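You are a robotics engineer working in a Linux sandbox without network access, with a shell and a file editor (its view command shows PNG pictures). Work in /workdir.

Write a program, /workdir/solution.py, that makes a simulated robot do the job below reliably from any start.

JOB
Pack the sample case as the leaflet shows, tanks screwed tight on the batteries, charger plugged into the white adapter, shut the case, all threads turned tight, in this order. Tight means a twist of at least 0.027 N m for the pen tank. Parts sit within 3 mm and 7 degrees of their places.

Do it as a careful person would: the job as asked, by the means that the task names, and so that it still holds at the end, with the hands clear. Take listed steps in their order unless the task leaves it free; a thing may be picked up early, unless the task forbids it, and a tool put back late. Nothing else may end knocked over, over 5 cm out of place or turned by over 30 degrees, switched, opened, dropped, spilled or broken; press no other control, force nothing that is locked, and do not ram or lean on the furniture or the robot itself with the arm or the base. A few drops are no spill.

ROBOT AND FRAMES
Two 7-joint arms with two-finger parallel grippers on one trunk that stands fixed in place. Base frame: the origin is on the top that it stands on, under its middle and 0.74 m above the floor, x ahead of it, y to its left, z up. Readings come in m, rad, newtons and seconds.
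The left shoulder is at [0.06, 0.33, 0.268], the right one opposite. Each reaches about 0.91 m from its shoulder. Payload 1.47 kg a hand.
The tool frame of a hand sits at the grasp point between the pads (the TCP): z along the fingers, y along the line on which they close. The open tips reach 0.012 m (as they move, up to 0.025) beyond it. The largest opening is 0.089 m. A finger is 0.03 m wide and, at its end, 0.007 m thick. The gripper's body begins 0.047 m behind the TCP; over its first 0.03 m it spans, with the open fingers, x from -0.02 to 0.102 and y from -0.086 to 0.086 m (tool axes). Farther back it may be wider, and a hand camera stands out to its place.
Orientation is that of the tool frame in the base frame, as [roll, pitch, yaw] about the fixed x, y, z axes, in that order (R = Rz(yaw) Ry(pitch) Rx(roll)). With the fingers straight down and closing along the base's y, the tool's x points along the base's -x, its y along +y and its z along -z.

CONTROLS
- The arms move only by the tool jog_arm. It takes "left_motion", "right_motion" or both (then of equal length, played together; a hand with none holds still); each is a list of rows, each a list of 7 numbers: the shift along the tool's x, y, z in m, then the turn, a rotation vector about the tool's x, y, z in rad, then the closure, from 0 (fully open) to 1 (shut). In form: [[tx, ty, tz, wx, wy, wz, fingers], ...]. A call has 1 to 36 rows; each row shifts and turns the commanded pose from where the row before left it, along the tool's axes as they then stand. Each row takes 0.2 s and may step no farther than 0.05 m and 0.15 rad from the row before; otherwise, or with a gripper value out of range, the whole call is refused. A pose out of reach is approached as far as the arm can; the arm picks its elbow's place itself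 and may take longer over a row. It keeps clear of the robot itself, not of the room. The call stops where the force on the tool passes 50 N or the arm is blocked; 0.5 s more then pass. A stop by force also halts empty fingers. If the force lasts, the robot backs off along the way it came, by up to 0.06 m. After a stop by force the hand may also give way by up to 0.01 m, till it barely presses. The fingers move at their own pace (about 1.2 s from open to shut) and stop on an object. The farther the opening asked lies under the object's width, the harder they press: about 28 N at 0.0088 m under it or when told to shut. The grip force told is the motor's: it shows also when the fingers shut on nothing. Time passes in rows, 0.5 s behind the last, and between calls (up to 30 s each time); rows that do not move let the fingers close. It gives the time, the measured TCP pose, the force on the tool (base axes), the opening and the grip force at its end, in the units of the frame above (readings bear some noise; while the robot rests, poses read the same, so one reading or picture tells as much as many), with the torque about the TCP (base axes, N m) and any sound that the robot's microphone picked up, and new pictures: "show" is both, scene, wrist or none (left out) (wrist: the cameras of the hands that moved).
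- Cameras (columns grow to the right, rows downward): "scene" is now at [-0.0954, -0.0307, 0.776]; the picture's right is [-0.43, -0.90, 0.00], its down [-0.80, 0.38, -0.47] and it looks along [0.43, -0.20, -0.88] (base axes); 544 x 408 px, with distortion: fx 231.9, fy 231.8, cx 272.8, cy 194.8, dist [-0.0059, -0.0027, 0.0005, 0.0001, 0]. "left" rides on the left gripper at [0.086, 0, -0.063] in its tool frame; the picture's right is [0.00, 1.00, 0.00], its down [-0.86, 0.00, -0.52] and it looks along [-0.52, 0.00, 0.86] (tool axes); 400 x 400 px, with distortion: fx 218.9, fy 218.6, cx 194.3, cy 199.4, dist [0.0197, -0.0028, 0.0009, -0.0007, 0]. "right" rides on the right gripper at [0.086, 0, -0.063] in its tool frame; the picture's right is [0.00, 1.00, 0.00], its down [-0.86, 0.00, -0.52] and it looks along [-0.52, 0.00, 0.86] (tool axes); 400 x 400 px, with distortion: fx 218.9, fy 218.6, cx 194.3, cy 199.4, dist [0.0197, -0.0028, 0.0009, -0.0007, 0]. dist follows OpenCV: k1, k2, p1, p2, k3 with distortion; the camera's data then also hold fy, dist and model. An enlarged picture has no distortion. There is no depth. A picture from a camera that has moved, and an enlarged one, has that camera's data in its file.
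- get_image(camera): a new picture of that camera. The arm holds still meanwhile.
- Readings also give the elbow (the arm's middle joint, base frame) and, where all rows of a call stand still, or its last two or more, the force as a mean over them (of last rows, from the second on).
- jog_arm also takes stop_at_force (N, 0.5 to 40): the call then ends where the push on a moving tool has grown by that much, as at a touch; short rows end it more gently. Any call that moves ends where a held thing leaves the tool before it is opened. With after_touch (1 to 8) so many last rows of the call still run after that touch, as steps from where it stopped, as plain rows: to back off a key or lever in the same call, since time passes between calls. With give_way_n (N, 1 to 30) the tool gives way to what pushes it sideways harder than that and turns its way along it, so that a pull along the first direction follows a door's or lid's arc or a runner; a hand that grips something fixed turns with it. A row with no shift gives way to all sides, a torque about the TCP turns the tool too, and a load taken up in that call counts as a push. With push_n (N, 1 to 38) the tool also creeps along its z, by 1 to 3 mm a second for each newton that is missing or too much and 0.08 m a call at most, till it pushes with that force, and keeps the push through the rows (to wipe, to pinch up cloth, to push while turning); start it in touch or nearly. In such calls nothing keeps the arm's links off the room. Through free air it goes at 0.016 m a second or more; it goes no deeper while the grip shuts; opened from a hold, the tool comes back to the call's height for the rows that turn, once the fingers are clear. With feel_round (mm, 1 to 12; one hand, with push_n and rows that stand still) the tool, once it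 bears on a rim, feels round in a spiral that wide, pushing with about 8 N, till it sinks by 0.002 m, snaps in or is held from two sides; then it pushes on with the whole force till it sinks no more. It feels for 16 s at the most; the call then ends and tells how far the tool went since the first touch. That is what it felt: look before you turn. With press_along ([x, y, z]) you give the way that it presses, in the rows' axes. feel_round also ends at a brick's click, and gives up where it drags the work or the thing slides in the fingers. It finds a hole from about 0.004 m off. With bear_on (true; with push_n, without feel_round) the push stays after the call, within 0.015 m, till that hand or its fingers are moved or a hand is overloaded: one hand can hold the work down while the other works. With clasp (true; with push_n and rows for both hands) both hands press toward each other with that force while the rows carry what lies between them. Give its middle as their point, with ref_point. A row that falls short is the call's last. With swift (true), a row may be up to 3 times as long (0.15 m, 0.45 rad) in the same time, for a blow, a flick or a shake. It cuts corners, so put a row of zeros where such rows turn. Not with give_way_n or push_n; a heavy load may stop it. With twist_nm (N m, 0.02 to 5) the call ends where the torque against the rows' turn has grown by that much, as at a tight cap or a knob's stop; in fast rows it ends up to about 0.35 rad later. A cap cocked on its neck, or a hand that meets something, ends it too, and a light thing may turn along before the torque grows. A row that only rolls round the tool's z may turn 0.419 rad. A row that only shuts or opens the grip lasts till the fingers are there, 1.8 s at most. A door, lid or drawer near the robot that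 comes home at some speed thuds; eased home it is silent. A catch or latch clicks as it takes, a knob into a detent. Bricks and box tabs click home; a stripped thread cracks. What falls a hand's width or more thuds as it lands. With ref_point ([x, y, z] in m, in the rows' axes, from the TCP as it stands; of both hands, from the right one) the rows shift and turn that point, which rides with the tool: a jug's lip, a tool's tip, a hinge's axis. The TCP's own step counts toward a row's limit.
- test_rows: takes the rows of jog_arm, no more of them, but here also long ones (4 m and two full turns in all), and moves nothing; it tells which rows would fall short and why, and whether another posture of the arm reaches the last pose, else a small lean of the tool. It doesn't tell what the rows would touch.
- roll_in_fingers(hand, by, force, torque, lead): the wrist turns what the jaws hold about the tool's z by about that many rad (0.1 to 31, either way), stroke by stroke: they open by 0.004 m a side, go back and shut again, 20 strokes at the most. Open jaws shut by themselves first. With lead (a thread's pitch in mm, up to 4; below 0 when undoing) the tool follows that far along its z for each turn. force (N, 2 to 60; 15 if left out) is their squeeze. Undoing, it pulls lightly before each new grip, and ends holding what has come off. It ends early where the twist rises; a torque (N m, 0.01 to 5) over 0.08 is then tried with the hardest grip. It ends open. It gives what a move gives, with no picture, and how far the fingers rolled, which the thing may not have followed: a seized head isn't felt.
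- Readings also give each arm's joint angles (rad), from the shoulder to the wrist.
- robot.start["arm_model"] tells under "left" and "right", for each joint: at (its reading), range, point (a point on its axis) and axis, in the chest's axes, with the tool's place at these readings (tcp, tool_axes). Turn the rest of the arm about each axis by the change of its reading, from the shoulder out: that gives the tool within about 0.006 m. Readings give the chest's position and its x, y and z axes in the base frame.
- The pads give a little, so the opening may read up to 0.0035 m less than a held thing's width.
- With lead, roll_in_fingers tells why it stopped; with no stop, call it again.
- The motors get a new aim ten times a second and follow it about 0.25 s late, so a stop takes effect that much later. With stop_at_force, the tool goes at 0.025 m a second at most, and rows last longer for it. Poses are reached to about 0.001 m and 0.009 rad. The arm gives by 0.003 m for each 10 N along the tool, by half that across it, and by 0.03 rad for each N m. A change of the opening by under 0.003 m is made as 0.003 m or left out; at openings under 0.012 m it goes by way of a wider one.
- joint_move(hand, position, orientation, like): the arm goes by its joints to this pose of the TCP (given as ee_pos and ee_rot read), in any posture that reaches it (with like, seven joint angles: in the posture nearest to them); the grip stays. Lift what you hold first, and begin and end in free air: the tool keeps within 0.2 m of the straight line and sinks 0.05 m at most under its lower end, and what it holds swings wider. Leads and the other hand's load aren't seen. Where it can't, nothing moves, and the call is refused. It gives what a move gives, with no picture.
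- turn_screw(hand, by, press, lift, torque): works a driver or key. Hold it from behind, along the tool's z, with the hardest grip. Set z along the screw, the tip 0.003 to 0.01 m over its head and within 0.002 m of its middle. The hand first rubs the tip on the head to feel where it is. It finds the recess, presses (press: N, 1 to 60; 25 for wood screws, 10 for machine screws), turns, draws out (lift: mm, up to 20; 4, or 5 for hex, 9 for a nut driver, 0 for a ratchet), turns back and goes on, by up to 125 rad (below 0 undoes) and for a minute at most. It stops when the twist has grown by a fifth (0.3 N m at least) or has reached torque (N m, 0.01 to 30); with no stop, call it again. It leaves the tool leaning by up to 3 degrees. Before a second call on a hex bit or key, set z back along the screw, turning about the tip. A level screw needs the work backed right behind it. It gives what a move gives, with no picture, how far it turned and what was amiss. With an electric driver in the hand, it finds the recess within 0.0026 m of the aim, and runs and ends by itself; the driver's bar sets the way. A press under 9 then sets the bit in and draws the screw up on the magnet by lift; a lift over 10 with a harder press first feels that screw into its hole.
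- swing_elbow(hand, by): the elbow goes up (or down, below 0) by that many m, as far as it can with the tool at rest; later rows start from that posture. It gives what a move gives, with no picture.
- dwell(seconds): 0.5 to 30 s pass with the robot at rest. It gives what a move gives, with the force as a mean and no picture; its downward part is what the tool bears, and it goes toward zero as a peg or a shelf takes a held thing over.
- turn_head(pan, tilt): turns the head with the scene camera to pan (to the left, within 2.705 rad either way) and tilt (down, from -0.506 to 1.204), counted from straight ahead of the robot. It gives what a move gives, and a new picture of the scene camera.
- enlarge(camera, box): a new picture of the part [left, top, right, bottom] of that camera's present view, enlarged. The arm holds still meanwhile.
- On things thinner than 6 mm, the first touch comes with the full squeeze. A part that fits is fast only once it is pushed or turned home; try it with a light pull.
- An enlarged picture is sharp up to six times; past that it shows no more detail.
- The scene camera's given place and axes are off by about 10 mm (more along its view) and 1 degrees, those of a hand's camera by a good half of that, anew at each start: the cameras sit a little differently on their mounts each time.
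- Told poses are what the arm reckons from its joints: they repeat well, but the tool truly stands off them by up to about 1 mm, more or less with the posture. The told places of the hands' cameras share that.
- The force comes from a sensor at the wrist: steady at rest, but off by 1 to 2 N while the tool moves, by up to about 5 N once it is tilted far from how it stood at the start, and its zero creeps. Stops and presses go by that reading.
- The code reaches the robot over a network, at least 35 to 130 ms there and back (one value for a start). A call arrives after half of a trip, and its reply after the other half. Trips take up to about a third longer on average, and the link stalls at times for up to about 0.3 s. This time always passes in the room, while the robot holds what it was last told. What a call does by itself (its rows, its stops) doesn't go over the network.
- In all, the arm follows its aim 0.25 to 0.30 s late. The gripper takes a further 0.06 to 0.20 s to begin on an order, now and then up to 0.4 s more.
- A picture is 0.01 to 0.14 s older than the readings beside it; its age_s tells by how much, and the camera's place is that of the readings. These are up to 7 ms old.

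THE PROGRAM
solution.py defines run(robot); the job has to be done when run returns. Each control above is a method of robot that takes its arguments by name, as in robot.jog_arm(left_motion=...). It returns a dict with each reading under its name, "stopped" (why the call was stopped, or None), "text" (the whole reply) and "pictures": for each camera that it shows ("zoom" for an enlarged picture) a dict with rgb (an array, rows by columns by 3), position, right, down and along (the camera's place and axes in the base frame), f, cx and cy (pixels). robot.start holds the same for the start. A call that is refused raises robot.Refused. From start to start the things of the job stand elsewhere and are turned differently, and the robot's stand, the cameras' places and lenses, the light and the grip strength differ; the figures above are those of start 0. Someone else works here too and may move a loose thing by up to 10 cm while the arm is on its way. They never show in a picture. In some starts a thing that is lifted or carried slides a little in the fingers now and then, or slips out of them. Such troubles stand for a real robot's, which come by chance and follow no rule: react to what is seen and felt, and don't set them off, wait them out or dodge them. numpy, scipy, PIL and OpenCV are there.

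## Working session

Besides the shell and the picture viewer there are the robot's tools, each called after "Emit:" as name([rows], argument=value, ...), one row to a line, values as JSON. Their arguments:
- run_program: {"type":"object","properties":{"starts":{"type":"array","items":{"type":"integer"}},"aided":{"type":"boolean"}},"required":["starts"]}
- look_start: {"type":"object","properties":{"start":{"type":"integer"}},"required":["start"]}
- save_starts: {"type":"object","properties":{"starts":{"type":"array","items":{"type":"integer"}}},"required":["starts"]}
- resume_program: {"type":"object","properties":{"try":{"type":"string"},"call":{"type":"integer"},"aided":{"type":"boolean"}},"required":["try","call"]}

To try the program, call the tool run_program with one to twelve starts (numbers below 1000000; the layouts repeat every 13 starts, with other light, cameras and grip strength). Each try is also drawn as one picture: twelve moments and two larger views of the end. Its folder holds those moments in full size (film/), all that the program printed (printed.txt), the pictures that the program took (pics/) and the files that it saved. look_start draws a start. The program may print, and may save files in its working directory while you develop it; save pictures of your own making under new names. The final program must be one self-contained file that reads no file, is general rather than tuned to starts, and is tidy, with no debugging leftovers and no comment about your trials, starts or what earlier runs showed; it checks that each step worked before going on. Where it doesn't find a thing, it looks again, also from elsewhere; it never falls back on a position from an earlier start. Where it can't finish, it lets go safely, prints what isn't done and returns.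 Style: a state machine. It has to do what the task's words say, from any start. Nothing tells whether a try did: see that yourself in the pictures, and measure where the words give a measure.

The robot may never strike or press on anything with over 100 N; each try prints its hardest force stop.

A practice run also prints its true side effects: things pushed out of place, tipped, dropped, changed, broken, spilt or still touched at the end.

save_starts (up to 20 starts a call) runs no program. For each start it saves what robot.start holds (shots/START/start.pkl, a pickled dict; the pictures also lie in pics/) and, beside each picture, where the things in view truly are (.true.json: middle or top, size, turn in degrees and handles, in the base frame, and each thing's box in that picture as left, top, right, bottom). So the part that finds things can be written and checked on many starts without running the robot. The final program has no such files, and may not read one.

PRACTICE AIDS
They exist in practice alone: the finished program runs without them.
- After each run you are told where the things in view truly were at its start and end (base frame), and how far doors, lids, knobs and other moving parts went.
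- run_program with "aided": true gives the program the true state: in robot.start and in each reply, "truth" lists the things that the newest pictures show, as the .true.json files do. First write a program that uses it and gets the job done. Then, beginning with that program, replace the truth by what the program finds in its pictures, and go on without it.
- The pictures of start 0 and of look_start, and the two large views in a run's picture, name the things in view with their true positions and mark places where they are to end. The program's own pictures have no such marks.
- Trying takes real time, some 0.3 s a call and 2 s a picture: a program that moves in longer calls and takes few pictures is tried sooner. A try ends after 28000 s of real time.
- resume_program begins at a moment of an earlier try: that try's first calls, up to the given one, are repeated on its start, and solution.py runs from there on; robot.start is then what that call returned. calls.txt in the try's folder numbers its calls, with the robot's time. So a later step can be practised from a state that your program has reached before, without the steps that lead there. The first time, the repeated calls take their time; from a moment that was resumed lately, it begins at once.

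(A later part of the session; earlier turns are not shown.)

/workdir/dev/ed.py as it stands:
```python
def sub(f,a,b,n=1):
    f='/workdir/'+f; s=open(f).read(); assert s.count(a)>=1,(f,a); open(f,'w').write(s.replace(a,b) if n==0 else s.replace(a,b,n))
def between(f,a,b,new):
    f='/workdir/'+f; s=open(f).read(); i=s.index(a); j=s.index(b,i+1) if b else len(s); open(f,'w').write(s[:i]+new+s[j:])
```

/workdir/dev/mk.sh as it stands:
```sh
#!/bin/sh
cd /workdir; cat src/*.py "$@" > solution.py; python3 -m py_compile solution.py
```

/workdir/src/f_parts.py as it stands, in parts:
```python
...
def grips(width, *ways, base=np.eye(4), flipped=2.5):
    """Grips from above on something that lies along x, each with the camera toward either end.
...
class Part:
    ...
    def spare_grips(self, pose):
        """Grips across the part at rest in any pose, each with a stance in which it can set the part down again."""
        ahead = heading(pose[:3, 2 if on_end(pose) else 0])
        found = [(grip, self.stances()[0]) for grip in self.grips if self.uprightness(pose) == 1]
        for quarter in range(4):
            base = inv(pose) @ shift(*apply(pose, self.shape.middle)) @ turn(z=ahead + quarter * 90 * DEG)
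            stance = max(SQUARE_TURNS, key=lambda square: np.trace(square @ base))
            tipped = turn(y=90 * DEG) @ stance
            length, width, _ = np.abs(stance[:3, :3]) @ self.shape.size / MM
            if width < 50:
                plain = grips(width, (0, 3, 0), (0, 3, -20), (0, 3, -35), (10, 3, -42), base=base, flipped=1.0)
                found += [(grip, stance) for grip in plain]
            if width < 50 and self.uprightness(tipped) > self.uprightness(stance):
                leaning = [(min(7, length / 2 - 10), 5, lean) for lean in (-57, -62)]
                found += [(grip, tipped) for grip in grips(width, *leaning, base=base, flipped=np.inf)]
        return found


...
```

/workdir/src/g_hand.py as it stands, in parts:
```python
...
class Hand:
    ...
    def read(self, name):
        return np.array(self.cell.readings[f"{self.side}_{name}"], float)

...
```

```bash
cd /workdir && cat src/c_shapes.py src/e_models.py
```

```text
# ---------------------------------------------------------------- shapes

SIDES = np.arange(24) * 2 * np.pi / 24


def ring(half_y, half_z=None, corner=None):
    """A rounded rectangle or a circle, as its reach (mm) toward each of the SIDES."""
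    half_z = half_y if half_z is None else half_z
    corner = min(half_y, half_z) if corner is None else corner
    return (half_y - corner) * np.abs(np.cos(SIDES)) + (half_z - corner) * np.abs(np.sin(SIDES)) + corner


def along(corners, spacing, closed=False):
    """Evenly spaced points of a polygon, and its direction at each."""
    corners = np.vstack([corners, corners[:1]]) if closed else np.asarray(corners, float)
    legs = np.diff(corners, axis=0)
    ends = np.cumsum(np.linalg.norm(legs, axis=1))
    count = int(ends[-1] / spacing + 0.5)
    run = (np.arange(count) + 0.5) * ends[-1] / max(count, 1)
    leg = np.searchsorted(ends, run)
    return corners[leg + 1] - unit(legs)[leg] * (ends[leg] - run)[:, None], unit(legs)[leg]


class Shape:
    """Coloured convex solids, each lofted between two sections along x: (colour, x0, section0, x1, section1) in mm."""

    def __init__(self, solids):
        self.solids = solids
        self.colours = np.array([solid[0] for solid in solids] + ["outside"])
        half = (SIDES[1] - SIDES[0]) / 2
        planes, corners = [], []
        for _, x0, section0, x1, section1 in solids:
            slope = (section1 - section0) / (x1 - x0)
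            sides = np.c_[-slope, np.cos(SIDES), np.sin(SIDES), (section0 - slope * x0) * MM]
            planes.append(np.vstack([sides, (-1, 0, 0, -x0 * MM), (1, 0, 0, x1 * MM)]))
            corners.append([np.c_[np.full(len(SIDES), x),
                                  (np.roll(reach, -1) * -np.sin(SIDES) + reach * np.sin(SIDES + 2 * half)),
                                  (np.roll(reach, -1) * np.cos(SIDES) - reach * np.cos(SIDES + 2 * half))]
                            * (MM, MM / np.sin(2 * half), MM / np.sin(2 * half))
                            for x, reach in ((x0, section0), (x1, section1))])
        self.planes, self.corners = np.array(planes), np.array(corners)
        self.low, self.high = self.corners.min((0, 1, 2)), self.corners.max((0, 1, 2))
        self.middle, self.size = (self.low + self.high) / 2, self.high - self.low

    def __add__(self, other):
        return Shape(self.solids + other.solids)

    def cast(self, eye, points, grown=0.0):
        """Along the sight lines from the eye to the points: how far the shape is, and which solid (-1: none)."""
        room = (self.planes[..., 3] + grown - self.planes[..., :3] @ eye).astype(np.float32)[..., None]
        rate = (self.planes[..., :3] @ unit(points - eye).T + 1e-9).astype(np.float32)
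        depth = room / rate
        enter, leave = np.where(rate < 0, depth, 0).max(1), np.where(rate > 0, depth, np.inf).min(1)
        enter = np.where(enter < leave, enter, np.inf)
        return enter.min(0), np.where(np.isfinite(enter.min(0)), enter.argmin(0), -1)

    def outline(self, eye, spacing=1.2 * MM):
        """The colour borders that the eye sees: points, directions across them, and the colours on both sides."""
        lines = []
        for solid, (planes, (first, last)) in enumerate(zip(self.planes, self.corners)):
            facing = planes[:len(SIDES), :3] @ eye > planes[:len(SIDES), 3]
            pieces = [along(first, spacing, True), along(last, spacing, True)]
            pieces += [along([first[k], last[k]], spacing) for k in np.nonzero(facing != np.roll(facing, -1))[0]]
            lines += [(points, tangents, np.full(len(points), solid)) for points, tangents in pieces]
        points, tangents, own = (np.concatenate(column) for column in zip(*lines))
        across = unit(np.cross(tangents, points - eye))
        depth, solid = (a.reshape(2, -1) for a in self.cast(eye, np.vstack([points - 0.15 * MM * across,
                                                                           points + 0.15 * MM * across])))
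        open_view = (solid == own) | (depth > np.linalg.norm(points - eye, axis=1) - 0.5 * MM)
        colours = self.colours[solid]
        keep = (solid == own).any(0) & open_view.all(0) & (colours[0] != colours[1])
        return points[keep], across[keep], colours[:, keep]

    def balls(self, pose):
        """Balls along x that fill the shape."""
        radius = self.size.min() / 2
        places = np.linspace(self.low[0] + radius, self.high[0] - radius, int(self.size[0] / radius))
        return np.c_[apply(pose, np.outer(places, (1, 0, 0))), np.full(len(places), radius)]

    def distance(self, pose, points):
        return box_distance(pose @ shift(*self.middle), self.size / 2, points)

    def resting(self, rotation):
        """The pose in which the shape, turned so, rests on the origin with its middle above it."""
        return raised(rotation, np.abs(rotation[2, :3]) @ self.size / 2) @ shift(*-self.middle)

    def points(self, pose):
        return apply(pose, self.corners.reshape(-1, 3))


def turned(*stations):
    """A round shape from stations (x, radius, colour up to the next station or None) in mm."""
    return Shape([(colour, x0, ring(r0), x1, ring(r1))
                  for (x0, r0, colour), (x1, r1, _) in zip(stations, stations[1:]) if colour])


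def block(colour, x0, x1, half_y, half_z, corner):
    """A box with rounded edges."""
    steps = [(corner * (1 - np.cos(angle)), corner * (1 - np.sin(angle))) for angle in (12 * DEG, 45 * DEG, 78 * DEG)]
    stations = [(x0 + x, cut) for x, cut in steps] + [(x1 - x, cut) for x, cut in steps[::-1]]
    stations = [(x, ring(half_y - cut, half_z - cut, corner - cut)) for x, cut in stations]
    return Shape([(colour, *first, *last) for first, last in zip(stations, stations[1:])])


def battery_shape(colour):
    return turned((-82.1, 6, colour), (-81.1, 7, "metal"), (-78.2, 7, colour), (-6.05, 7, "metal"), (-0.5, 7, "metal"),
                  (0, 6.5, None), (-1, 4.2, "dark"), (0.03, 4.2, None))


def bottle_shape(colour):
    return turned((0, 8.05, "cream"), (1.45, 9.5, "cream"), (4.15, 9.5, colour), (36.15, 9.5, "cream"),
                  (39.6, 9.5, "cream"), (42.1, 7.3, colour), (59.5, 7.3, colour), (62.1, 4.9, None))


TANK = turned((-4.65, 2, "metal"), (-3.75, 2.9, "metal"), (0, 2.9, None), (0, 6.3, "metal"), (0.75, 7.05, "metal"),
              (9.1, 7.05, "blue"), (41.1, 7.05, "metal"), (45.6, 7.05, "metal"), (47.15, 5.45, "black"), (47.2, 5.4, None),
              (47.15, 4.5, "black"), (61.5, 4.5, "black"), (62.15, 3.85, None))
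CAR_ADAPTER = turned((0, 10.8, "black"), (1.65, 12.45, "black"), (5.25, 12.45, "orange"), (8, 12.45, "black"),
                     (19.1, 12.45, "black"), (20.1, 11.45, None), (20.1, 9.5, "black"), (52.2, 9.5, "black"),
                     (55.3, 6.8, None), (55.3, 2.4, "metal"), (57.5, 2.4, "metal"), (58, 1.9, None))
CHARGER = (block("black", -33.65, 0, 9.9, 6.9, 2.5) + turned((-34.05, 5.55, "metal"), (-33, 5.55, None))
           + turned((-34.1, 3.35, "black"), (-33, 3.35, None))
           + Shape([("white", -0.1, ring(6.05, 2.3, 0), 9.1, ring(6.05, 2.3, 0)),
                    ("white", 9.1, ring(6.05, 2.3, 0), 9.9, ring(5.45, 1.7, 0))]))
ADAPTER = block("white", 0, 40, 15, 12, 1.2) + Shape([("dark", -0.05, ring(6.4, 2.65, 0), 1, ring(6.4, 2.65, 0))])
TIN = turned((0, 15.2, "orange"), (0.5, 15.7, "orange"), (18.9, 15.7, "orange"), (19.9, 14.7, None))


def coil_head(ring_colour):
    return turned((9.7, 7.2, "metal"), (9.8, 7.2, None), (9.8, 6.47, "metal"), (19.1, 6.47, None),
                  (19.1, 6.65, ring_colour), (20.6, 6.65, None), (20.6, 6.47, "white"), (21.1, 6.47, "white"),
                  (22, 5.55, None), (21, 2.53, "black"), (22.05, 2.53, None))


# On the rack a coil's stem is hidden, and from above its ring shows no colour.
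RACKED_COIL = coil_head("dark") + turned((0.9, 4.6, "outside"), (8, 4.6, None))
COIL = coil_head("navy") + turned((0.9, 4.65, "metal"), (1.8, 5.6, "metal"), (3.9, 5.6, None), (3.9, 5.78, "navy"),
                                  (5.2, 5.78, None), (5.2, 5.6, "metal"), (7.9, 5.6, None), (7.9, 7.05, "metal"),
                                  (9.7, 7.05, None))


def finger_boxes(opening):
    """The two fingers' plates, backings and knuckles, and the palm, in the tool frame: middle and half sizes."""
    half, tip = opening / 2, finger_tip(opening)
    side = [(half + 0.0035, tip - 0.03, (0.016, 0.0035, 0.03)), (half + 0.012, tip - 0.043, (0.008, 0.006, 0.035)),
            (half + 0.014, tip - 0.05, (0.012, 0.008, 0.018)), (0.026 + 0.8 * half, -0.045, (0.012, 0.018, 0.013))]
    return [((0, sign * y, z), size) for y, z, size in side for sign in (1, -1)] + [((0, 0, -0.065), (0.022, 0.12, 0.019))]


def hidden_by_fingers(tool, opening, eye, points, margin=0.8 * MM):
    """Which sight lines pass through a finger, or close by one, be it before the point or behind it."""
    eye, points = apply(inv(tool), eye), apply(inv(tool), points)
    rate = points - eye + 1e-12
    hidden = np.zeros(len(points), bool)
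    for middle, half in finger_boxes(opening):
        a, b = (np.subtract(middle, half) - margin - eye) / rate, (np.add(middle, half) + margin - eye) / rate
        hidden |= np.minimum(a, b).max(1).clip(0) < np.maximum(a, b).min(1)
    return hidden


# ---------------------------------------------------------------- the fingers and the case as the cameras see them

# Straight edges of a finger (mm): from and to (x, y beyond the pad's face, z beyond the tip), and the way out.
FINGER_EDGES = [((16.05, 6.98, -14), (16.05, 6.98, -5), (1, 1, 0)), ((15.17, 2.8, -1.8), (15.17, 6.2, -1.8), (1, 0, 1)),
                ((-11, 0.06, -1.57), (10, 0.06, -1.57), (0, -1, 1)),
                ((-14.56, 0.06, -30), (-14.56, 0.06, -6), (-1, -1, 0)),
                ((7.99, 13.96, -27), (7.99, 13.96, -14), (1, 1, 0))]

FOAM_TOP = 0.026
HINGE_X = -0.0895
BOTTLE_ROWS = (13.55, -24.45, -62.5, -100.5)
PEN_ROWS = (63.55, 31.55)
COIL_ROWS = (107.55, 81.55, 55.55)
BOTTLE_TAG_X, PEN_TAG_Y = -78.7, -118.2
# Openings in the foam (mm; x toward the case's front, y to its left): x0, x1, y0, y1, or x, y and radius.
POCKETS = ([(x - 7.72, x + 7.72, -113.4, 32.4) for x in PEN_ROWS]
           + [(12.5, 80.5, -66.5, -38.5), (14.35, 40.75, 88.75, 110.35), (17.05, 38.05, 50.7, 88.75),
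              (3.55, 51.55, 60.55, 82.55), (-33.75, 0.3, 46.85, 68.3), (-75.25, -33.75, 41.9, 73.3),
              (-39.5, -17.5, -119.6, 34.55)]
           + [(-50.9, -7.7, y - 10.25, y + 10.25) for y in BOTTLE_ROWS]
           + [(-71.25, -50.9, y - 8, y + 8) for y in BOTTLE_ROWS])
ROUND_POCKETS = [(63.5, y, 6.67) for y in COIL_ROWS] + [(-50.5, 100.6, 16.7)]


def finger_outline(opening):
    pieces = []
    for (start, end, out), sign in itertools.product(FINGER_EDGES, (1, -1)):
        points, tangents = along((np.array([start, end]) * MM + (0, opening / 2, finger_tip(opening))) * (1, sign, 1), MM)
        pieces.append((points, tangents, np.tile(np.multiply(out, (1, sign, 1)), (len(points), 1))))
    points, tangents, out = (np.concatenate(column) for column in zip(*pieces))

    def outline(picture, pose):
        across = unit(np.cross(tangents, points - apply(inv(pose), picture.eye)))
        keep = picture.shows(picture.pixels(apply(pose, points)))
        return points[keep], across[keep], np.sign((across * out).sum(1))[keep]
    return outline


def in_pockets(points, grown=0.0):
    """In how many of the foam's openings each point of the case lies."""
    x, y = points[..., 0] / MM, points[..., 1] / MM
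    return (sum((x > x0 - grown) & (x < x1 + grown) & (y > y0 - grown) & (y < y1 + grown) for x0, x1, y0, y1 in POCKETS)
            + sum(np.hypot(x - cx, y - cy) < radius + grown for cx, cy, radius in ROUND_POCKETS))


def rectangle(x0, x1, y0, y1):
    return along(np.array([(x0, y0, 0), (x1, y0, 0), (x1, y1, 0), (x0, y1, 0)]) * MM, 2.5 * MM, True)


def foam_edges():
    """Points on the edges that the foam shows, the way from each onto the foam, and 1 where that is the brighter side."""
    rims = [rectangle(*pocket) for pocket in POCKETS]
    rims += [along(np.c_[x + radius * np.cos(SIDES), y + radius * np.sin(SIDES), 0 * SIDES] * MM, 2 * MM, True)
             for x, y, radius in ROUND_POCKETS]
    points, tangents = (np.concatenate(column) for column in zip(*rims))
    out = np.cross(tangents, UP)
    keep = np.all([(in_pockets(points + MM * (out + side * tangents)) == 0)
                   & (in_pockets(points + MM * (side * tangents - out)) > 0) for side in (-1.2, 1.2)], 0)
    border, way = along(np.array([(-85.4, -122.4, 0), (84.5, -122.4, 0), (84.5, 121.6, 0), (-85.4, 121.6, 0)]) * MM, 4 * MM)
    edges = [(points[keep], tangents[keep], 1), (border, -way, 1)]
    edges += [(*rectangle(BOTTLE_TAG_X - 5, BOTTLE_TAG_X + 5, y - 11.05, y + 11.05), 0) for y in BOTTLE_ROWS]
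    return (np.vstack([points for points, _, _ in edges]), np.cross(np.vstack([way for _, way, _ in edges]), UP),
            np.concatenate([np.full(len(points), brighter) for points, _, brighter in edges]))


FOAM_POINTS, FOAM_ACROSS, FOAM_BRIGHTER = foam_edges()


def case_outline(hidden):
    def outline(picture, pose):
        keep = ~picture.conceals(apply(pose, FOAM_POINTS), hidden)
        return FOAM_POINTS[keep], FOAM_ACROSS[keep], FOAM_BRIGHTER[keep]
    return outline
```

```bash
cd /workdir && cat src/d_vision.py; cat dev/t42.py
```

```text
# ---------------------------------------------------------------- vision

# Colours against the boards' grey, as logarithms: brightness, red over green, green over blue.
PALETTE = {"red": (-0.5, 0.88, -0.09), "yellow": (0, 0.12, 0.72), "green": (-0.4, -0.79, 0.3), "brown": (-0.6, 0.29, 0.22),
           "purple": (-0.45, 0.27, -0.54), "blue": (0.1, -0.28, -0.13), "orange": (-0.2, 0.37, 0.62),
           "navy": (-0.3, -0.085, -0.17)}
# Colours told by their contrast with what lies beside them: the step in brightness, and their tint.
SHADES = {"white": (0.25, 0, 0), "cream": (0.25, 0.05, 0.16), "black": (-0.2, 0, 0)}


class Picture:
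    """An undistorted picture with its camera's pose (x right, y down, z along the view)."""

    def __init__(self, shot, pose, grey=0.0):
        self.pose, self.eye, self.maps = pose, pose[:3, 3], {}
        self.focal, self.centre = shot["f"], np.array([shot["cx"], shot["cy"]])
        self.size = np.array(shot["rgb"].shape[1::-1])
        self.tones = np.log(cv2.GaussianBlur(shot["rgb"].astype(np.float32), (0, 0), 0.8) + 12) - np.float32(grey)

    def pixels(self, points):
        local = (points - self.eye) @ self.pose[:3, :3]
        return self.centre + self.focal * local[..., :2] / np.maximum(local[..., 2:], 0.01)

    def shows(self, pixels, border=2):
        return ((pixels > border) & (pixels < self.size - 1 - border)).all(-1)

    def conceals(self, points, hidden):
        """Which points lie outside the picture or, by hidden(eye, points), behind something."""
        return ~self.shows(self.pixels(points), 3) | hidden(self.eye, points)

    def on_level(self, pixels, height):
        """Where the sight lines of the pixels meet a level plane."""
        rays = np.c_[(pixels - self.centre) / self.focal, np.ones(len(pixels))] @ self.pose[:3, :3].T
        return self.eye + rays * (height - self.eye[2]) / np.minimum(rays[:, 2:], -1e-3)

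    def sample(self, image, pixels):
        pixels = pixels.astype(np.float32)
        return cv2.remap(image, pixels[..., 0], pixels[..., 1], cv2.INTER_LINEAR, borderMode=cv2.BORDER_REPLICATE)

    def grey(self):
        """The tone of the boards and the foam: of all that is not dark in the work area, the less yellow part."""
        pixels = self.pixels(work_grid(4 * MM, 0.0))
        tones = self.sample(self.tones, pixels[None, self.shows(pixels, 40)])[0]
        tones = tones[tones.mean(1) > np.percentile(tones.mean(1), 80) - 0.8]
        yellow = tones[:, 0] - tones[:, 2]
        return np.median(tones[yellow < np.percentile(yellow, 10) + 0.12], 0)

    def likeness(self, colour):
        """A map of how well each pixel agrees with a colour; a step of 1 is a clear border."""
        if colour not in self.maps:
            light, tint = self.tones.mean(2), -np.diff(self.tones) @ np.complex64([1, 1j])
            if colour in SHADES:
                step, *wanted = SHADES[colour]
                self.maps[colour] = light / step - np.abs(tint - complex(*wanted)) / 0.2
            else:
                brightness, *wanted = PALETTE[colour]
                ratio = tint / complex(*wanted)
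                self.maps[colour] = (np.clip((np.abs(ratio) - 0.4) / 0.25, 0, 1)
                                     * np.exp(-(np.angle(ratio) / 0.25) ** 2 - ((light - brightness) / 0.9) ** 2))
        return self.maps[colour]

    def edges(self, points, across, brighter, reach):
        """For each outline point the strongest edge near it: its pixel, its normal and a weight.

        brighter is +1 or -1 where the picture is known to get brighter or darker across the outline, else 0.
        """
        pixels = self.pixels(points)
        tangent = unit(self.pixels(points + 0.1 * MM * np.cross(unit(points - self.eye), across)) - pixels)
        normal = np.c_[tangent[:, 1], -tangent[:, 0]]
        normal *= np.sign(((self.pixels(points + 0.1 * MM * across) - pixels) * normal).sum(1, keepdims=True))
        steps = np.arange(-reach - 2, reach + 2.01, 0.5)
        lines = pixels[:, None] + steps[:, None] * normal[:, None]
        profile = np.mean([self.sample(self.tones, lines + side * tangent[:, None]) for side in (-1.5, 0, 1.5)], 0)
        profile = np.exp(profile) / np.exp(profile.mean(1, keepdims=True))
        slope, steps = profile[:, 2:] - profile[:, :-2], steps[1:-1]
        strength = np.linalg.norm(slope, axis=2) * (slope.sum(2) * brighter[:, None] >= 0)
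        before, here, after = strength[:, :-2], strength[:, 1:-1], strength[:, 2:]
        merit = np.sqrt(here) * (here >= before) * (here > after) * np.exp(-(steps[1:-1] / reach) ** 2)
        best = np.arange(len(points)), merit.argmax(1)
        a, b, c = before[best], here[best], after[best]
        found = steps[1:-1][best[1]] + 0.25 * (a - c) / np.minimum(a - 2 * b + c, -1e-9)
        weight = np.clip(b / 0.08 - 0.25, 0, 1) * (merit[best] > 0) * self.shows(pixels, 3)
        return pixels + np.clip(found, -reach - 1, reach + 1)[:, None] * normal, normal, weight


def fit(views, pose, spread, reach, axes=np.eye(3), prior=None, pivot=(0, 0, 0)):
    """Lay a model's outline on the edges of pictures; gives the pose and the share of the outline that was found.

    views holds (picture, outline) pairs, where outline(picture, pose) gives the points, their directions across
    and the brighter side in the model's frame. spread tells how far the pose may lie from the prior (three
    shifts along the axes, three turns about the model's pivot), and reach how far off edges are sought at first.
    """
    prior = pose if prior is None else prior
    scale = np.kron(np.eye(2), axes.T) / np.array(spread)[:, None]
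    stiffness, share, to_pivot = scale.T @ scale, 0.0, shift(*pivot)
    for stage, shrink in enumerate((1, 0.7, 0.45, 0.3, 0.2, 0.12)):
        if stage % 2 == 0:
            outlines = [outline(picture, pose) for picture, outline in views]
        matches = []
        for (picture, _), (points, across, brighter) in zip(views, outlines):
            if len(points) < 8:
                return prior, 0.0
            density = picture.focal / np.linalg.norm(apply(pose, points.mean(0)) - picture.eye)
            near = max(2.0, shrink * reach * density)
            found = picture.edges(apply(pose, points), across @ pose[:3, :3].T, brighter, near)
            matches.append((picture, points, *found, near, max(0.3, 0.06 * MM * density)))
        for _ in range(3):
            normal_matrix, agreeing = stiffness.copy(), []
            gradient = stiffness @ offset(prior @ to_pivot, pose @ to_pivot)
            for picture, points, pixels, normal, weight, near, noise in matches:
                placed = apply(pose, points)
                local = (placed - picture.eye) @ picture.pose[:3, :3]
                misfit = ((picture.pixels(placed) - pixels) * normal).sum(1)
                effect = np.c_[normal, -(normal * local[:, :2]).sum(1) / local[:, 2]] @ picture.pose[:3, :3].T
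                effect *= picture.focal / local[:, 2:]
                effect = np.c_[effect, np.cross(placed - apply(pose, pivot), effect)]
                trust = weight / (1 + (misfit / max(2 * noise, near / 3)) ** 2) ** 2 * 40 / len(points) / noise ** 2
                normal_matrix += effect.T @ (effect * trust[:, None])
                gradient += effect.T @ (trust * misfit)
                agreeing.append((weight > 0) & (np.abs(misfit) < 3 * noise))
            pose = nudge(pose @ to_pivot, -np.linalg.solve(normal_matrix, gradient)) @ inv(to_pivot)
            share = np.concatenate(agreeing).mean()
    return pose, share


def shape_outline(shape, hidden, light=("white", "cream")):
    """The outline function of a part; hidden(eye, points) tells which points other things hide."""
    def outline(picture, pose):
        points, across, colours = shape.outline(apply(inv(pose), picture.eye))
        shade = 1.0 * np.isin(colours, light) - np.isin(colours, ("black", "navy", "dark"))
        keep = ~picture.conceals(apply(pose, points), hidden)
        return points[keep], across[keep], np.sign(shade[1] - shade[0])[keep]
    return outline


def in_batches(score, poses):
    return np.concatenate([np.zeros(0)] + [score(poses[k:k + 4000]) for k in range(0, len(poses), 4000)])


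def spread_out(places, stances):
    """Each of the stances at each of the places."""
    poses = np.repeat(np.array(stances)[None], len(places), 0)
    poses[..., :3, 3] += places[:, None]
    return poses.reshape(-1, 4, 4)


def search(score, poses, moves, keep=8):
    """The best poses by a score: the given ones are ranked, then the best are improved by ever smaller moves."""
    mixes = np.array(list(itertools.product((0, -1, 1), repeat=len(moves)))) @ np.array(moves)
    poses = poses[np.argsort(-in_batches(score, poses))[:keep]]
    for size in (1, 0.5, 0.5, 0.25):
        tries = np.repeat(poses[:, None], len(mixes), 1)
        tries[..., :3, :3] = Rotation.from_rotvec(size * mixes[:, 3:]).as_matrix() @ tries[..., :3, :3]
        tries[..., :3, 3] += size * mixes[:, :3]
        values = score(tries.reshape(-1, 4, 4)).reshape(len(poses), -1)
        poses, values = tries[np.arange(len(poses)), values.argmax(1)], values.max(1)
    order = np.argsort(-values)
    return poses[order], values[order]


def lattice(pose, moves, counts):
    """The pose nudged by all whole multiples of the moves, up to counts either way."""
    mixes = np.array(list(itertools.product(*[range(-count, count + 1) for count in counts]))) @ np.array(moves)
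    poses = np.tile(pose, (len(mixes), 1, 1))
    poses[:, :3, :3] = Rotation.from_rotvec(mixes[:, 3:]).as_matrix() @ pose[:3, :3]
    poses[:, :3, 3] += mixes[:, :3]
    return poses


def contrast_score(picture, points, across, brighter, width):
    """A score of poses: how far the picture gets brighter, darker or at least different across an outline as it should."""
    def score(poses):
        inner, outer = (picture.sample(picture.tones, picture.pixels(apply(poses, points + side * width * across)))
                        for side in (-1, 1))
        step = np.where(brighter == 0, np.abs(outer - inner).max(2), (outer - inner).mean(2) * brighter)
        return np.clip(step, -0.3, 0.3).mean(1) / 0.3
    return score


def colour_score(picture, shape, eye, width, hidden=lambda points: np.zeros(len(points), bool)):
    """A score of poses: how far the shape's colours, as seen from an eye in its frame, begin and end where they should.

    The navy rings are too thin for that; they only have to show near their places.
    """
    points, across, borders = shape.outline(eye, 1.5 * width)
    pairs = np.array([points - width * across, points + width * across])
    colours = shape.colours[shape.cast(eye, pairs.reshape(-1, 3))[1]].reshape(2, -1)
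    usable = (colours[0] != colours[1]) & ~hidden(pairs[0]) & ~hidden(pairs[1])
    terms = []
    for colour in (*PALETTE, *SHADES):
        inside, outside = np.concatenate([pairs[:, usable & (colours[0] == colour)],
                                          pairs[::-1, usable & (colours[1] == colour)]], 1)
        if colour == "navy":
            inside, outside = points[(borders == colour).any(0) & ~hidden(points)], None
        if len(inside):
            spread = int(0.7 * width * picture.focal / np.linalg.norm(eye)) if outside is None else 0
            terms.append((cv2.dilate(picture.likeness(colour), np.ones((2 * spread + 1,) * 2)), inside, outside))
    weights = np.sqrt([len(inside) for _, inside, _ in terms])

    def score(poses):
        total = np.zeros(len(poses))
        for (likeness, *sides), weight in zip(terms, weights):
            inside, outside = (0 if side is None else picture.sample(likeness, picture.pixels(apply(poses, side)))
                               for side in sides)
            total += weight / weights.sum() * np.clip(inside - outside, -1, 1).mean(1)
        return total
    return score


def work_grid(spacing, height):
    """Points all over the part of the table where things may lie."""
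    (x0, y0), (x1, y1) = TABLE_AREA
    return np.stack(np.meshgrid(np.arange(x0, x1, spacing), np.arange(y0, y1, spacing), height), -1).reshape(-1, 3)


def search_near(score, pose, steps, counts, pivot, axes=np.eye(3)):
    """The best poses, and their scores, up to counts steps away: three shifts along the axes, three turns about the pivot."""
    to_pivot, searched = shift(*pivot), np.nonzero(counts)[0]
    moves = (np.kron(np.eye(2), axes.T) * np.array(steps)[:, None])[searched]
    poses, values = search(lambda poses: score(poses @ inv(to_pivot)),
                           lattice(pose @ to_pivot, moves, np.array(counts)[searched]), moves, 3)
    return poses @ inv(to_pivot), values


GOOD_MERIT, FAIR_MERIT, SLIGHT_MERIT = 0.55, 0.33, 0.12
# How far a resting part is sought (in steps of 2 mm and 5 degrees), and how far it may then be fitted.
ON_ITS_LEVEL = (6, 6, 0, 0, 0, 7), (5 * MM, 5 * MM, 0.5 * MM, 0.01, 0.01, 0.1)
ANYHOW = (2, 2, 2, 3, 3, 2), (5 * MM, 5 * MM, 5 * MM, 0.1, 0.1, 0.1)


def agreement(shape, near, views, width):
    """The colour score of poses near a given one, over (picture, hidden) pairs."""
    scores = [colour_score(picture, shape, apply(inv(near), picture.eye), width,
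                           lambda points: picture.conceals(apply(near, points), hidden)) for picture, hidden in views]
    return lambda poses: np.mean([score(poses) for score in scores], 0)


def locate(shape, start, views, counts, spread):
    """The pose near a given one that suits the views best, and its merit: how far colours and outline agree there.

    One picture tells depth badly, so with only one the part keeps its height.
    """
    pose, steps = start, [2 * MM] * 3 + [5 * DEG] * 3
    for counts in (counts, np.minimum(counts, (1, 1, 1, 1, 1, 2))):
        pose = search_near(agreement(shape, pose, views, 1.3 * MM), pose, steps, counts, shape.middle)[0][0]
    pose, share = fit([(picture, shape_outline(shape, hidden)) for picture, hidden in views], pose, spread, 2 * MM,
                      pivot=shape.middle)
    merit, middle = agreement(shape, pose, views, MM)(pose[None])[0] * np.sqrt(share), apply(pose, shape.middle)
    if len(views) == 1:
        sight = middle - views[0][0].eye
        pose = shift(*sight / sight[2] * (apply(start, shape.middle) - middle)[2]) @ pose
    return pose, merit


def combine(sightings):
    """The nudge that sets a part on its mate, from (eye, part's pose, mate's pose) for each camera.

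    A camera is trusted across its line of sight far more than along it.
    """
    weights, sums = np.zeros((6, 6)), np.zeros(6)
    for eye, part, mate in sightings:
        sideways = unit(np.cross(mate[:3, 0], part[:3, 3] - eye))
        weight = np.eye(6)
        weight[:3, :3] += 30 * np.outer(sideways, sideways)
        weight[3:, 3:] += 30 * np.outer(np.cross(mate[:3, 0], sideways), np.cross(mate[:3, 0], sideways))
        weights, sums = weights + weight, sums + weight @ offset(part, mate)
    return np.linalg.solve(weights, sums)


def stitch(shots):
    """One shot from overlapping enlarged shots of a view, from the top left one to the bottom right one."""
    first, last = shots[0], shots[-1]
    size = [int(len(last["rgb"]) + first[key] - last[key]) - 2 for key in ("cx", "cy")]
    canvas = np.zeros((size[1], size[0], 3), np.float32)
    for shot in shots:
        scale = first["f"] / shot["f"]
        onto = np.array([[scale, 0, first["cx"] - scale * shot["cx"]], [0, scale, first["cy"] - scale * shot["cy"]]])
        tile = cv2.warpAffine(shot["rgb"].astype(np.float32), onto, size, borderValue=(np.nan,) * 3)
        covered = np.isfinite(tile[..., 0])
        shared = covered & (canvas.min(2) > 40)
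        exposure = np.median(canvas[shared] / (tile[shared] + 0.1)) if shared.any() else 1.0
        canvas[covered] = exposure * tile[covered]
    return {**first, "rgb": canvas}


# detour planning in a real state: t42.py RUN_start view NAME overviews...
exec(open('/workdir/dev/t29.py').read())
run,n,name=sys.argv[1],int(sys.argv[2]),sys.argv[3].replace('_',' '); s=int(run[-2:]); _m=mock; mock=lambda _: _m(s)
d,p=view(run,n); c=cell_of(d); c.lid_angle=98*DEG; f=Finder(c); c0=cell_of(view(run,12)[0])
for q in c0.parts:
    if q.known: c.racks[q.name]=q.rack()
for k in map(int,sys.argv[4:]):
    dd,pp=view(run,k); f.note_bare(pp,cell_of(dd).screen(margin=2*MM))
part=next(q for q in c.parts if q.name==name); part.shape=COIL if part.shape is RACKED_COIL else part.shape
for h in c.hands.values(): h.part=None
if os.environ.get('P'): x,y,a=eval(os.environ['P']); part.pose=shift(x,y)@turn(z=a*DEG)@part.shape.resting(np.eye(4))
part.known=True; H=list(c.hands.values()); goals=[c.case@part.seat] if part.mate is None and part.seat is not None else [MEETINGS[0]]
takers=H if 'tank' not in name and 'batt' not in name else [H[1]]
print('pose',part.centre,part.pose[:3,0]); r=choose_grip(takers,part,part.pose,goals); print('direct',r[0],r[1] and r[1].side)
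O=sorted([(g.drawback+taking_effort(h,part,g,part.pose)-3*part.uprightness(st),h.side,g.width,part.uprightness(st),squeeze(c,part,part.pose@g.pose,g.width)*1e3,(part.pose@g.pose)[:3,2].round(2).tolist()) for g,st in part.spare_grips(part.pose) for h in H])
for o in O[:8]: print('  ',*[round(x,3) if isinstance(x,float) else x for x in o])
t0=time.time(); r=choose_detour(f,H,part,takers,goals); print('detour',r and (r[0].side,r[1].width,(part.pose@r[1].pose)[:3,2],r[2][:3,3],r[2][:3,0]),time.time()-t0)
if os.environ.get('A'):
    R=np.vstack(list(c.racks.values())); Q=apply(inv(part.pose),R[:,:3])*1e3; print(Q[(np.abs(Q[:,1])<22)&(Q[:,2]>0)&(np.abs(Q[:,0]-30)<50)].round(0))
    for place in range(-15,16,5): print(place,[round(squeeze(c,part,part.pose@grips(14,(place+28.7,3,lean))[0].pose,.014)*1e3,1) for lean in(-50,-42,-30,0,30,42,50)])
```

```bash
cd /workdir && python3 - <<'E'
exec(open('dev/ed.py').read())
sub('src/f_parts.py',"""                plain = grips(width, (0, 3, 0), (0, 3, -20), (0, 3, -35), (10, 3, -42), base=base, flipped=1.0)
                found += [(grip, stance) for grip in plain]
""","""                ways = [(0, 3, 0), (0, 3, -20), (0, 3, -35)] + [(-7, 3, -42)] * int(length > 45)
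                found += [(grip, stance) for grip in grips(width, *ways, base=base, flipped=1.0)]
""")
E
A=1 python3 dev/t42.py 036_start56 30 tank_2 7 8 9 10 27; ls runs/036_start53 | head -50; grep -n -E "DROP|TROUBLE|PINPOINT|pinpoint|pick |detour" runs/036_start53/log.txt | head -60
```

```text
pose [ 0.295  -0.0183  0.0108] [ 0.1539  0.9881 -0.0049]
direct 11.428884896477088 right
   0.104 right 0.014 1 -0.0 [0.1, 0.66, -0.74]
   0.132 left 0.014 1 -0.0 [0.1, 0.66, -0.74]
   0.285 left 0.014 1 -0.0 [-0.1, -0.66, -0.74]
   0.662 right 0.014 1 -0.0 [-0.1, -0.66, -0.74]
   3.379 left 0.014 1 2.968 [-0.09, -0.57, -0.82]
   3.616 right 0.014 1 3.119 [0.09, 0.57, -0.82]
   3.737 left 0.014 1 3.119 [0.09, 0.57, -0.82]
   3.741 right 0.014 1 2.968 [-0.09, -0.57, -0.82]
detour ('right', np.float64(0.014100000000000005), array([ 0.103 ,  0.6612, -0.7431]), array([ 0.38  , -0.0487,  0.007 ]), array([0., 1., 0.])) 1.1601777076721191
[[ 28.  16.   4.]
 [ 27.  21.   4.]
 [ 65.  18.   4.]
 [ 30. -21.   4.]
 [ 30. -16.   4.]
 [ 67. -19.   4.]
 [ 67. -14.   4.]]
-15 [np.float64(-0.0), np.float64(-0.0), np.float64(-0.0), np.float64(4.6), np.float64(5.0), np.float64(5.0), np.float64(5.0)]
-10 [np.float64(-0.0), np.float64(-0.0), np.float64(-0.0), np.float64(5.0), np.float64(5.0), np.float64(5.0), np.float64(5.0)]
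-5 [np.float64(-0.0), np.float64(-0.0), np.float64(1.5), np.float64(5.0), np.float64(4.8), np.float64(4.7), np.float64(4.6)]
0 [np.float64(1.5), np.float64(2.2), np.float64(3.8), np.float64(5.0), np.float64(3.7), np.float64(2.1), np.float64(1.4)]
5 [np.float64(4.8), np.float64(4.9), np.float64(5.0), np.float64(5.0), np.float64(1.4), np.float64(-0.0), np.float64(-0.0)]
10 [np.float64(5.0), np.float64(5.0), np.float64(5.0), np.float64(5.0), np.float64(-0.0), np.float64(-0.0), np.float64(-0.0)]
15 [np.float64(5.0), np.float64(4.9), np.float64(4.8), np.float64(4.5), np.float64(0.4), np.float64(1.2), np.float64(1.7)]
calls.txt
film
film.png
log.txt
pics
printed.txt
solution.py
v001.pkl
v002.pkl
v003.pkl
v004.pkl
v005.pkl
v006.pkl
v007.pkl
v008.pkl
v009.pkl
v010.pkl
v011.pkl
v012.pkl
v013.pkl
v014.pkl
v015.pkl
v016.pkl
v017.pkl
v018.pkl
v019.pkl
v020.pkl
v021.pkl
v022.pkl
v023.pkl
v024.pkl
v025.pkl
v026.pkl
v027.pkl
v028.pkl
v029.pkl
v030.pkl
v031.pkl
v032.pkl
v033.pkl
v034.pkl
v035.pkl
v036.pkl
v037.pkl
v038.pkl
v039.pkl
v040.pkl
v041.pkl
v042.pkl
v043.pkl
2:DROPS {'tank 2': 0.8100672222783925, 'charger': 0.1933310986628618, 'red bottle': 0.9042376845730764, 'tin': 0.420243913489042, 'coil 2': 0.8905921172428835}
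24:    v11 pick tank 1 right 0 1.61
36:    v15 pick white battery right 0 2.13
71:    v25 pick tank 2 right 0 1.15
74:DROP tank 2  right [0.29 0.01 0.08] in case [0.03 0.3  0.05]
75:  TROUBLE the tank 2 slipped out of the right hand [call 167]
79:PINPOINT tank 2 [call 177, t 299, real 515]
81:    v29 pinpoint 0.9 0.87 0.0 [303.09  -6.7   10.82] [-0.22  0.98 -0.  ]
82:    v29 pinpoint 0.52 0.63 0.0 [304.72 -13.84  10.89] [ 0.22 -0.98  0.  ]
84:    v29 pick tank 2 right 0 2.07
99:    v33 pick purple battery right 0 2.6
134:    v43 pick car adapter right 0 3.15
147:    v48 pick white adapter left 0 1.59
154:    v50 pick charger left 0 2.9
156:  TROUBLE the charger is not where it was [call 330]
163:PINPOINT charger [call 353, t 600, real 956]
165:    v56 pinpoint 0.65 0.37 0.0 [181.82  -8.91  14.02] [ 0.01 -0.12  0.99]
166:    v56 pinpoint 0.25 0.17 0.0 [182.48  -7.92  16.53] [-0.05  0.08 -1.  ]
168:    v56 pick charger None None inf
169:    v56 detour right 0.02 [ 0.3  -0.07  0.01] [1. 0. 0.]
171:  TROUBLE the charger is not where it was [call 376]
184:PINPOINT charger [call 443, t 747, real 1197]
186:    v67 pinpoint 0.39 0.33 0.0 [ 292.72 -490.78   22.06] [0.06 0.02 1.  ]
187:    v67 pinpoint 0.29 0.22 0.0 [ 293.04 -492.41   30.57] [-0.15  0.03 -0.99]
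188:  TROUBLE the charger is not made out from close by [call 450]
201:PINPOINT charger [call 503, t 855, real 1365]
203:    v77 pinpoint 0.7 0.47 0.0 [195.42  -7.57  21.27] [-0.94 -0.16  0.31]
204:    v77 pinpoint 0.56 0.38 0.0 [205.19  -6.42  21.27] [0.99 0.14 0.02]
206:    v77 pick charger left 0 4.48
227:  TROUBLE the plug does not find the socket [call 584]
230:DROP charger  left [0.33 0.24 0.09] in case [0.08 0.52 0.06]
231:  TROUBLE the charger slipped out of the left hand [call 593]
235:PINPOINT charger [call 600, t 998, real 1541]
237:    v84 pinpoint 0.97 0.67 0.0 [297.13 179.95  10.71] [ 0.97 -0.24 -0.  ]
238:    v84 pinpoint 0.62 0.52 0.0 [287.85 182.09  10.7 ] [-0.97  0.25 -0.03]
240:    v84 pick charger None None inf
241:    v84 detour right 0.04 [0.36 0.19 0.01] [0. 1. 0.]
248:    v86 pick charger left 0 3.1
274:    v94 pick red bottle right 0 3.38
277:DROP red bottle joined right [ 0.23 -0.3   0.08] in case [-0.04 -0.01  0.05]
278:  TROUBLE the red bottle slipped out of the right hand [call 702]
291:  TROUBLE not found: red bottle [call 773]
304:  TROUBLE not found: red bottle [call 846]
317:  TROUBLE not found: red bottle [call 919]
330:  TROUBLE not found: red bottle [call 993]
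343:PINPOINT red bottle [call 1066, t 1565, real 2342]
345:    v137 pinpoint 0.92 0.95 0.0 [ 248.25 -313.12   32.43] [-0.95  0.02 -0.3 ]
346:    v137 pinpoint 0.29 0.3 0.0 [ 249.45 -313.26   21.57] [ 0.98 -0.11 -0.16]
348:    v137 pick red bottle left 6 7.27
361:    v142 pick yellow bottle right 0 3.35
374:    v147 pick green bottle right 0 3.36
387:    v152 pick brown bottle right 0 2.7
400:    v157 pick tin left 0 2.26
402:  TROUBLE the tin is not where it was [call 1199]
415:  TROUBLE not found: tin [call 1253]
428:  TROUBLE not found: tin [call 1311]
441:  TROUBLE not found: tin [call 1368]
454:  TROUBLE not found: tin [call 1425]
467:  TROUBLE not found: tin [call 1482]
480:  TROUBLE not found: tin [call 1539]
```

```bash
cd /workdir && A=1 python3 dev/t42.py 036_start53 29 tank_2 7 8 9 10 27; sed -n 79,92p runs/036_start53/log.txt
```

```text
pose [ 0.3031 -0.0067  0.0108] [-0.2184  0.9759 -0.0018]
direct 3.064774061290093 right
   -0.246 right 0.014 1 1.043 [-0.13, 0.56, -0.82]
   -0.224 left 0.014 1 0.743 [0.08, -0.34, -0.94]
   -0.209 right 0.014 1 0.743 [0.08, -0.34, -0.94]
   -0.12 left 0.014 1 1.043 [-0.13, 0.56, -0.82]
   -0.068 right 0.014 1 -0.0 [-0.15, 0.65, -0.74]
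   0.085 left 0.014 1 -0.0 [-0.15, 0.65, -0.74]
   0.354 right 0.014 1 -0.0 [0.15, -0.65, -0.74]
   0.486 left 0.014 1 -0.0 [0.15, -0.65, -0.74]
detour ('right', np.float64(0.014100000000000005), array([-0.1252,  0.5597, -0.8192]), array([ 0.2963, -0.07  ,  0.007 ]), array([1., 0., 0.])) 1.1585824489593506
[[ 31. -19.   4.]
 [ 32. -14.   4.]
 [ 32. -10.   4.]
 [ 69. -18.   4.]
 [ 69. -13.   4.]
 [ 72.  20.   4.]]
-15 [np.float64(-0.0), np.float64(-0.0), np.float64(-0.0), np.float64(1.0), np.float64(3.8), np.float64(4.4), np.float64(4.9)]
-10 [np.float64(-0.0), np.float64(-0.0), np.float64(-0.0), np.float64(6.0), np.float64(6.8), np.float64(6.8), np.float64(6.8)]
-5 [np.float64(-0.0), np.float64(-0.0), np.float64(-0.0), np.float64(6.8), np.float64(6.8), np.float64(6.8), np.float64(6.8)]
0 [np.float64(-0.0), np.float64(-0.0), np.float64(2.2), np.float64(6.8), np.float64(5.4), np.float64(4.0), np.float64(3.5)]
5 [np.float64(2.4), np.float64(3.0), np.float64(4.7), np.float64(6.8), np.float64(2.9), np.float64(0.7), np.float64(-0.0)]
10 [np.float64(6.2), np.float64(6.4), np.float64(6.8), np.float64(6.8), np.float64(0.4), np.float64(-0.0), np.float64(-0.0)]
15 [np.float64(6.8), np.float64(6.8), np.float64(6.8), np.float64(6.8), np.float64(-0.0), np.float64(-0.0), np.float64(0.1)]
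PINPOINT tank 2 [call 177, t 299, real 515]
    v29 find tank 2 [0.79 0.4  0.19 0.18 0.08]
    v29 pinpoint 0.9 0.87 0.0 [303.09  -6.7   10.82] [-0.22  0.98 -0.  ]
    v29 pinpoint 0.52 0.63 0.0 [304.72 -13.84  10.89] [ 0.22 -0.98  0.  ]
PICK tank 2 [call 184, t 307, real 528]
    v29 pick tank 2 right 0 2.07
    v30 resting tank 2 0.88 0.91 [ 0.9  -0.28  0.   -0.02 -0.    0.05]
HAND_OVER tank 2 [call 195, t 329, real 551]
    v31    still 0.37 [ 2.52 -0.21 -2.35  0.   -0.22  0.  ]
    v31 held tank 2 0.37 0.37 [ 0.27 -0.62 -3.41 -0.11 -0.22 -0.35]
        true pen tank [-0.05 -0.91  2.9 ] tilt 63 vs 54.72
    [200] heard thud
    v32    still 0.24 [ 0.36  0.01  0.12 -0.08 -1.5   0.18]
    v32    slid 0.95 [ 1.99 -0.4   3.01  0.71 -8.94 -1.15]
```

```bash
cd /workdir && dev/mk.sh && (time python3 dev/sim.py 0 1 2 3 4 5 6 > /tmp/s1.txt 2>&1 & python3 dev/sim.py 7 8 9 10 11 12 > /tmp/s2.txt 2>&1; wait) ; tail -n 12 /tmp/s1.txt /tmp/s2.txt | cut -c1-200
```

```text
==> /tmp/s1.txt <==
0 OK tan:r whi:r tan:r pur:r car:r whi:r* down whi:l cha:l red:r yel:r gre:r bro:r tin:l coi:l coi:l coi:r | gap 9 ('pick', 'white adapter') calls 423 moves 181 15s
1 OK tan:r whi:r tan:r pur:r car:r whi:l cha:l red:r yel:r gre:r bro:r tin:l coi:r coi:r coi:r | gap 12 ('place', 'charger') calls 395 moves 163 13s
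2 OK tan:r whi:r tan:r pur:r car:r whi:l cha:r red:r yel:r gre:r bro:r tin:r coi:l coi:r coi:r | gap 7 ('pick', 'charger') calls 421 moves 189 13s
3 OK tan:r whi:r tan:r pur:r car:r whi:l cha:l red:r yel:r gre:r bro:r tin:l coi:l coi:l coi:r | gap 12 ('place', 'charger') calls 412 moves 180 12s
4 OK tan:r whi:r tan:r pur:r car:r whi:l cha:l red:r yel:r gre:r bro:r tin:l coi:l coi:r coi:r | gap 12 ('place', 'charger') calls 398 moves 166 13s
5 OK tan:r whi:r tan:r pur:r car:r whi:l cha:l red:r yel:r gre:r bro:r tin:l coi:l coi:l coi:r | gap 12 ('place', 'charger') calls 391 moves 159 12s
6 OK tan:r whi:r tan:r pur:r car:r whi:l cha:l red:r yel:r gre:r bro:r tin:l coi:l coi:r coi:r | gap 11 ('pick', 'green bottle') calls 392 moves 160 13s

==> /tmp/s2.txt <==
7 OK tan:r whi:r tan:r pur:r car:r whi:l cha:l red:r yel:r gre:r bro:r tin:l coi:r coi:r coi:r | gap 12 ('place', 'charger') calls 398 moves 166 12s
8 OK OPEN tan:r whi:r tan:r pur:r car:l whi:l cha:l red:r yel:r gre:r bro:r tin:l coi:l coi:l coi:l | gap 7 ('place', 'tin') calls 408 moves 170 12s
9 OK tan:r whi:r tan:r pur:r car:r whi:l cha:l red:r yel:r gre:r bro:r tin:l coi:l coi:r coi:r | gap 12 ('place', 'charger') calls 410 moves 178 12s
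10 OK tan:r whi:r tan:r pur:r car:r whi:l cha:l red:r yel:r gre:r bro:r tin:l coi:l coi:l coi:l | gap 10 ('pick', 'charger') calls 407 moves 175 11s
11 OK tan:r whi:r tan:r pur:r car:r whi:l cha:l red:r yel:r gre:r bro:r tin:l coi:l coi:l coi:r | gap 8 ('pick', 'car adapter') calls 390 moves 158 13s
12 OK tan:r whi:r tan:r pur:r car:r whi:l cha:l red:r yel:r gre:r bro:r tin:l coi:l coi:r coi:r | gap 12 ('place', 'charger') calls 399 moves 167 13s
real	1m30.710s
user	1m28.460s
sys	0m1.427s
```

```bash
cd /workdir && dev/mk.sh dev/probe.py dev/drop.py
```

```text
(no output)
```

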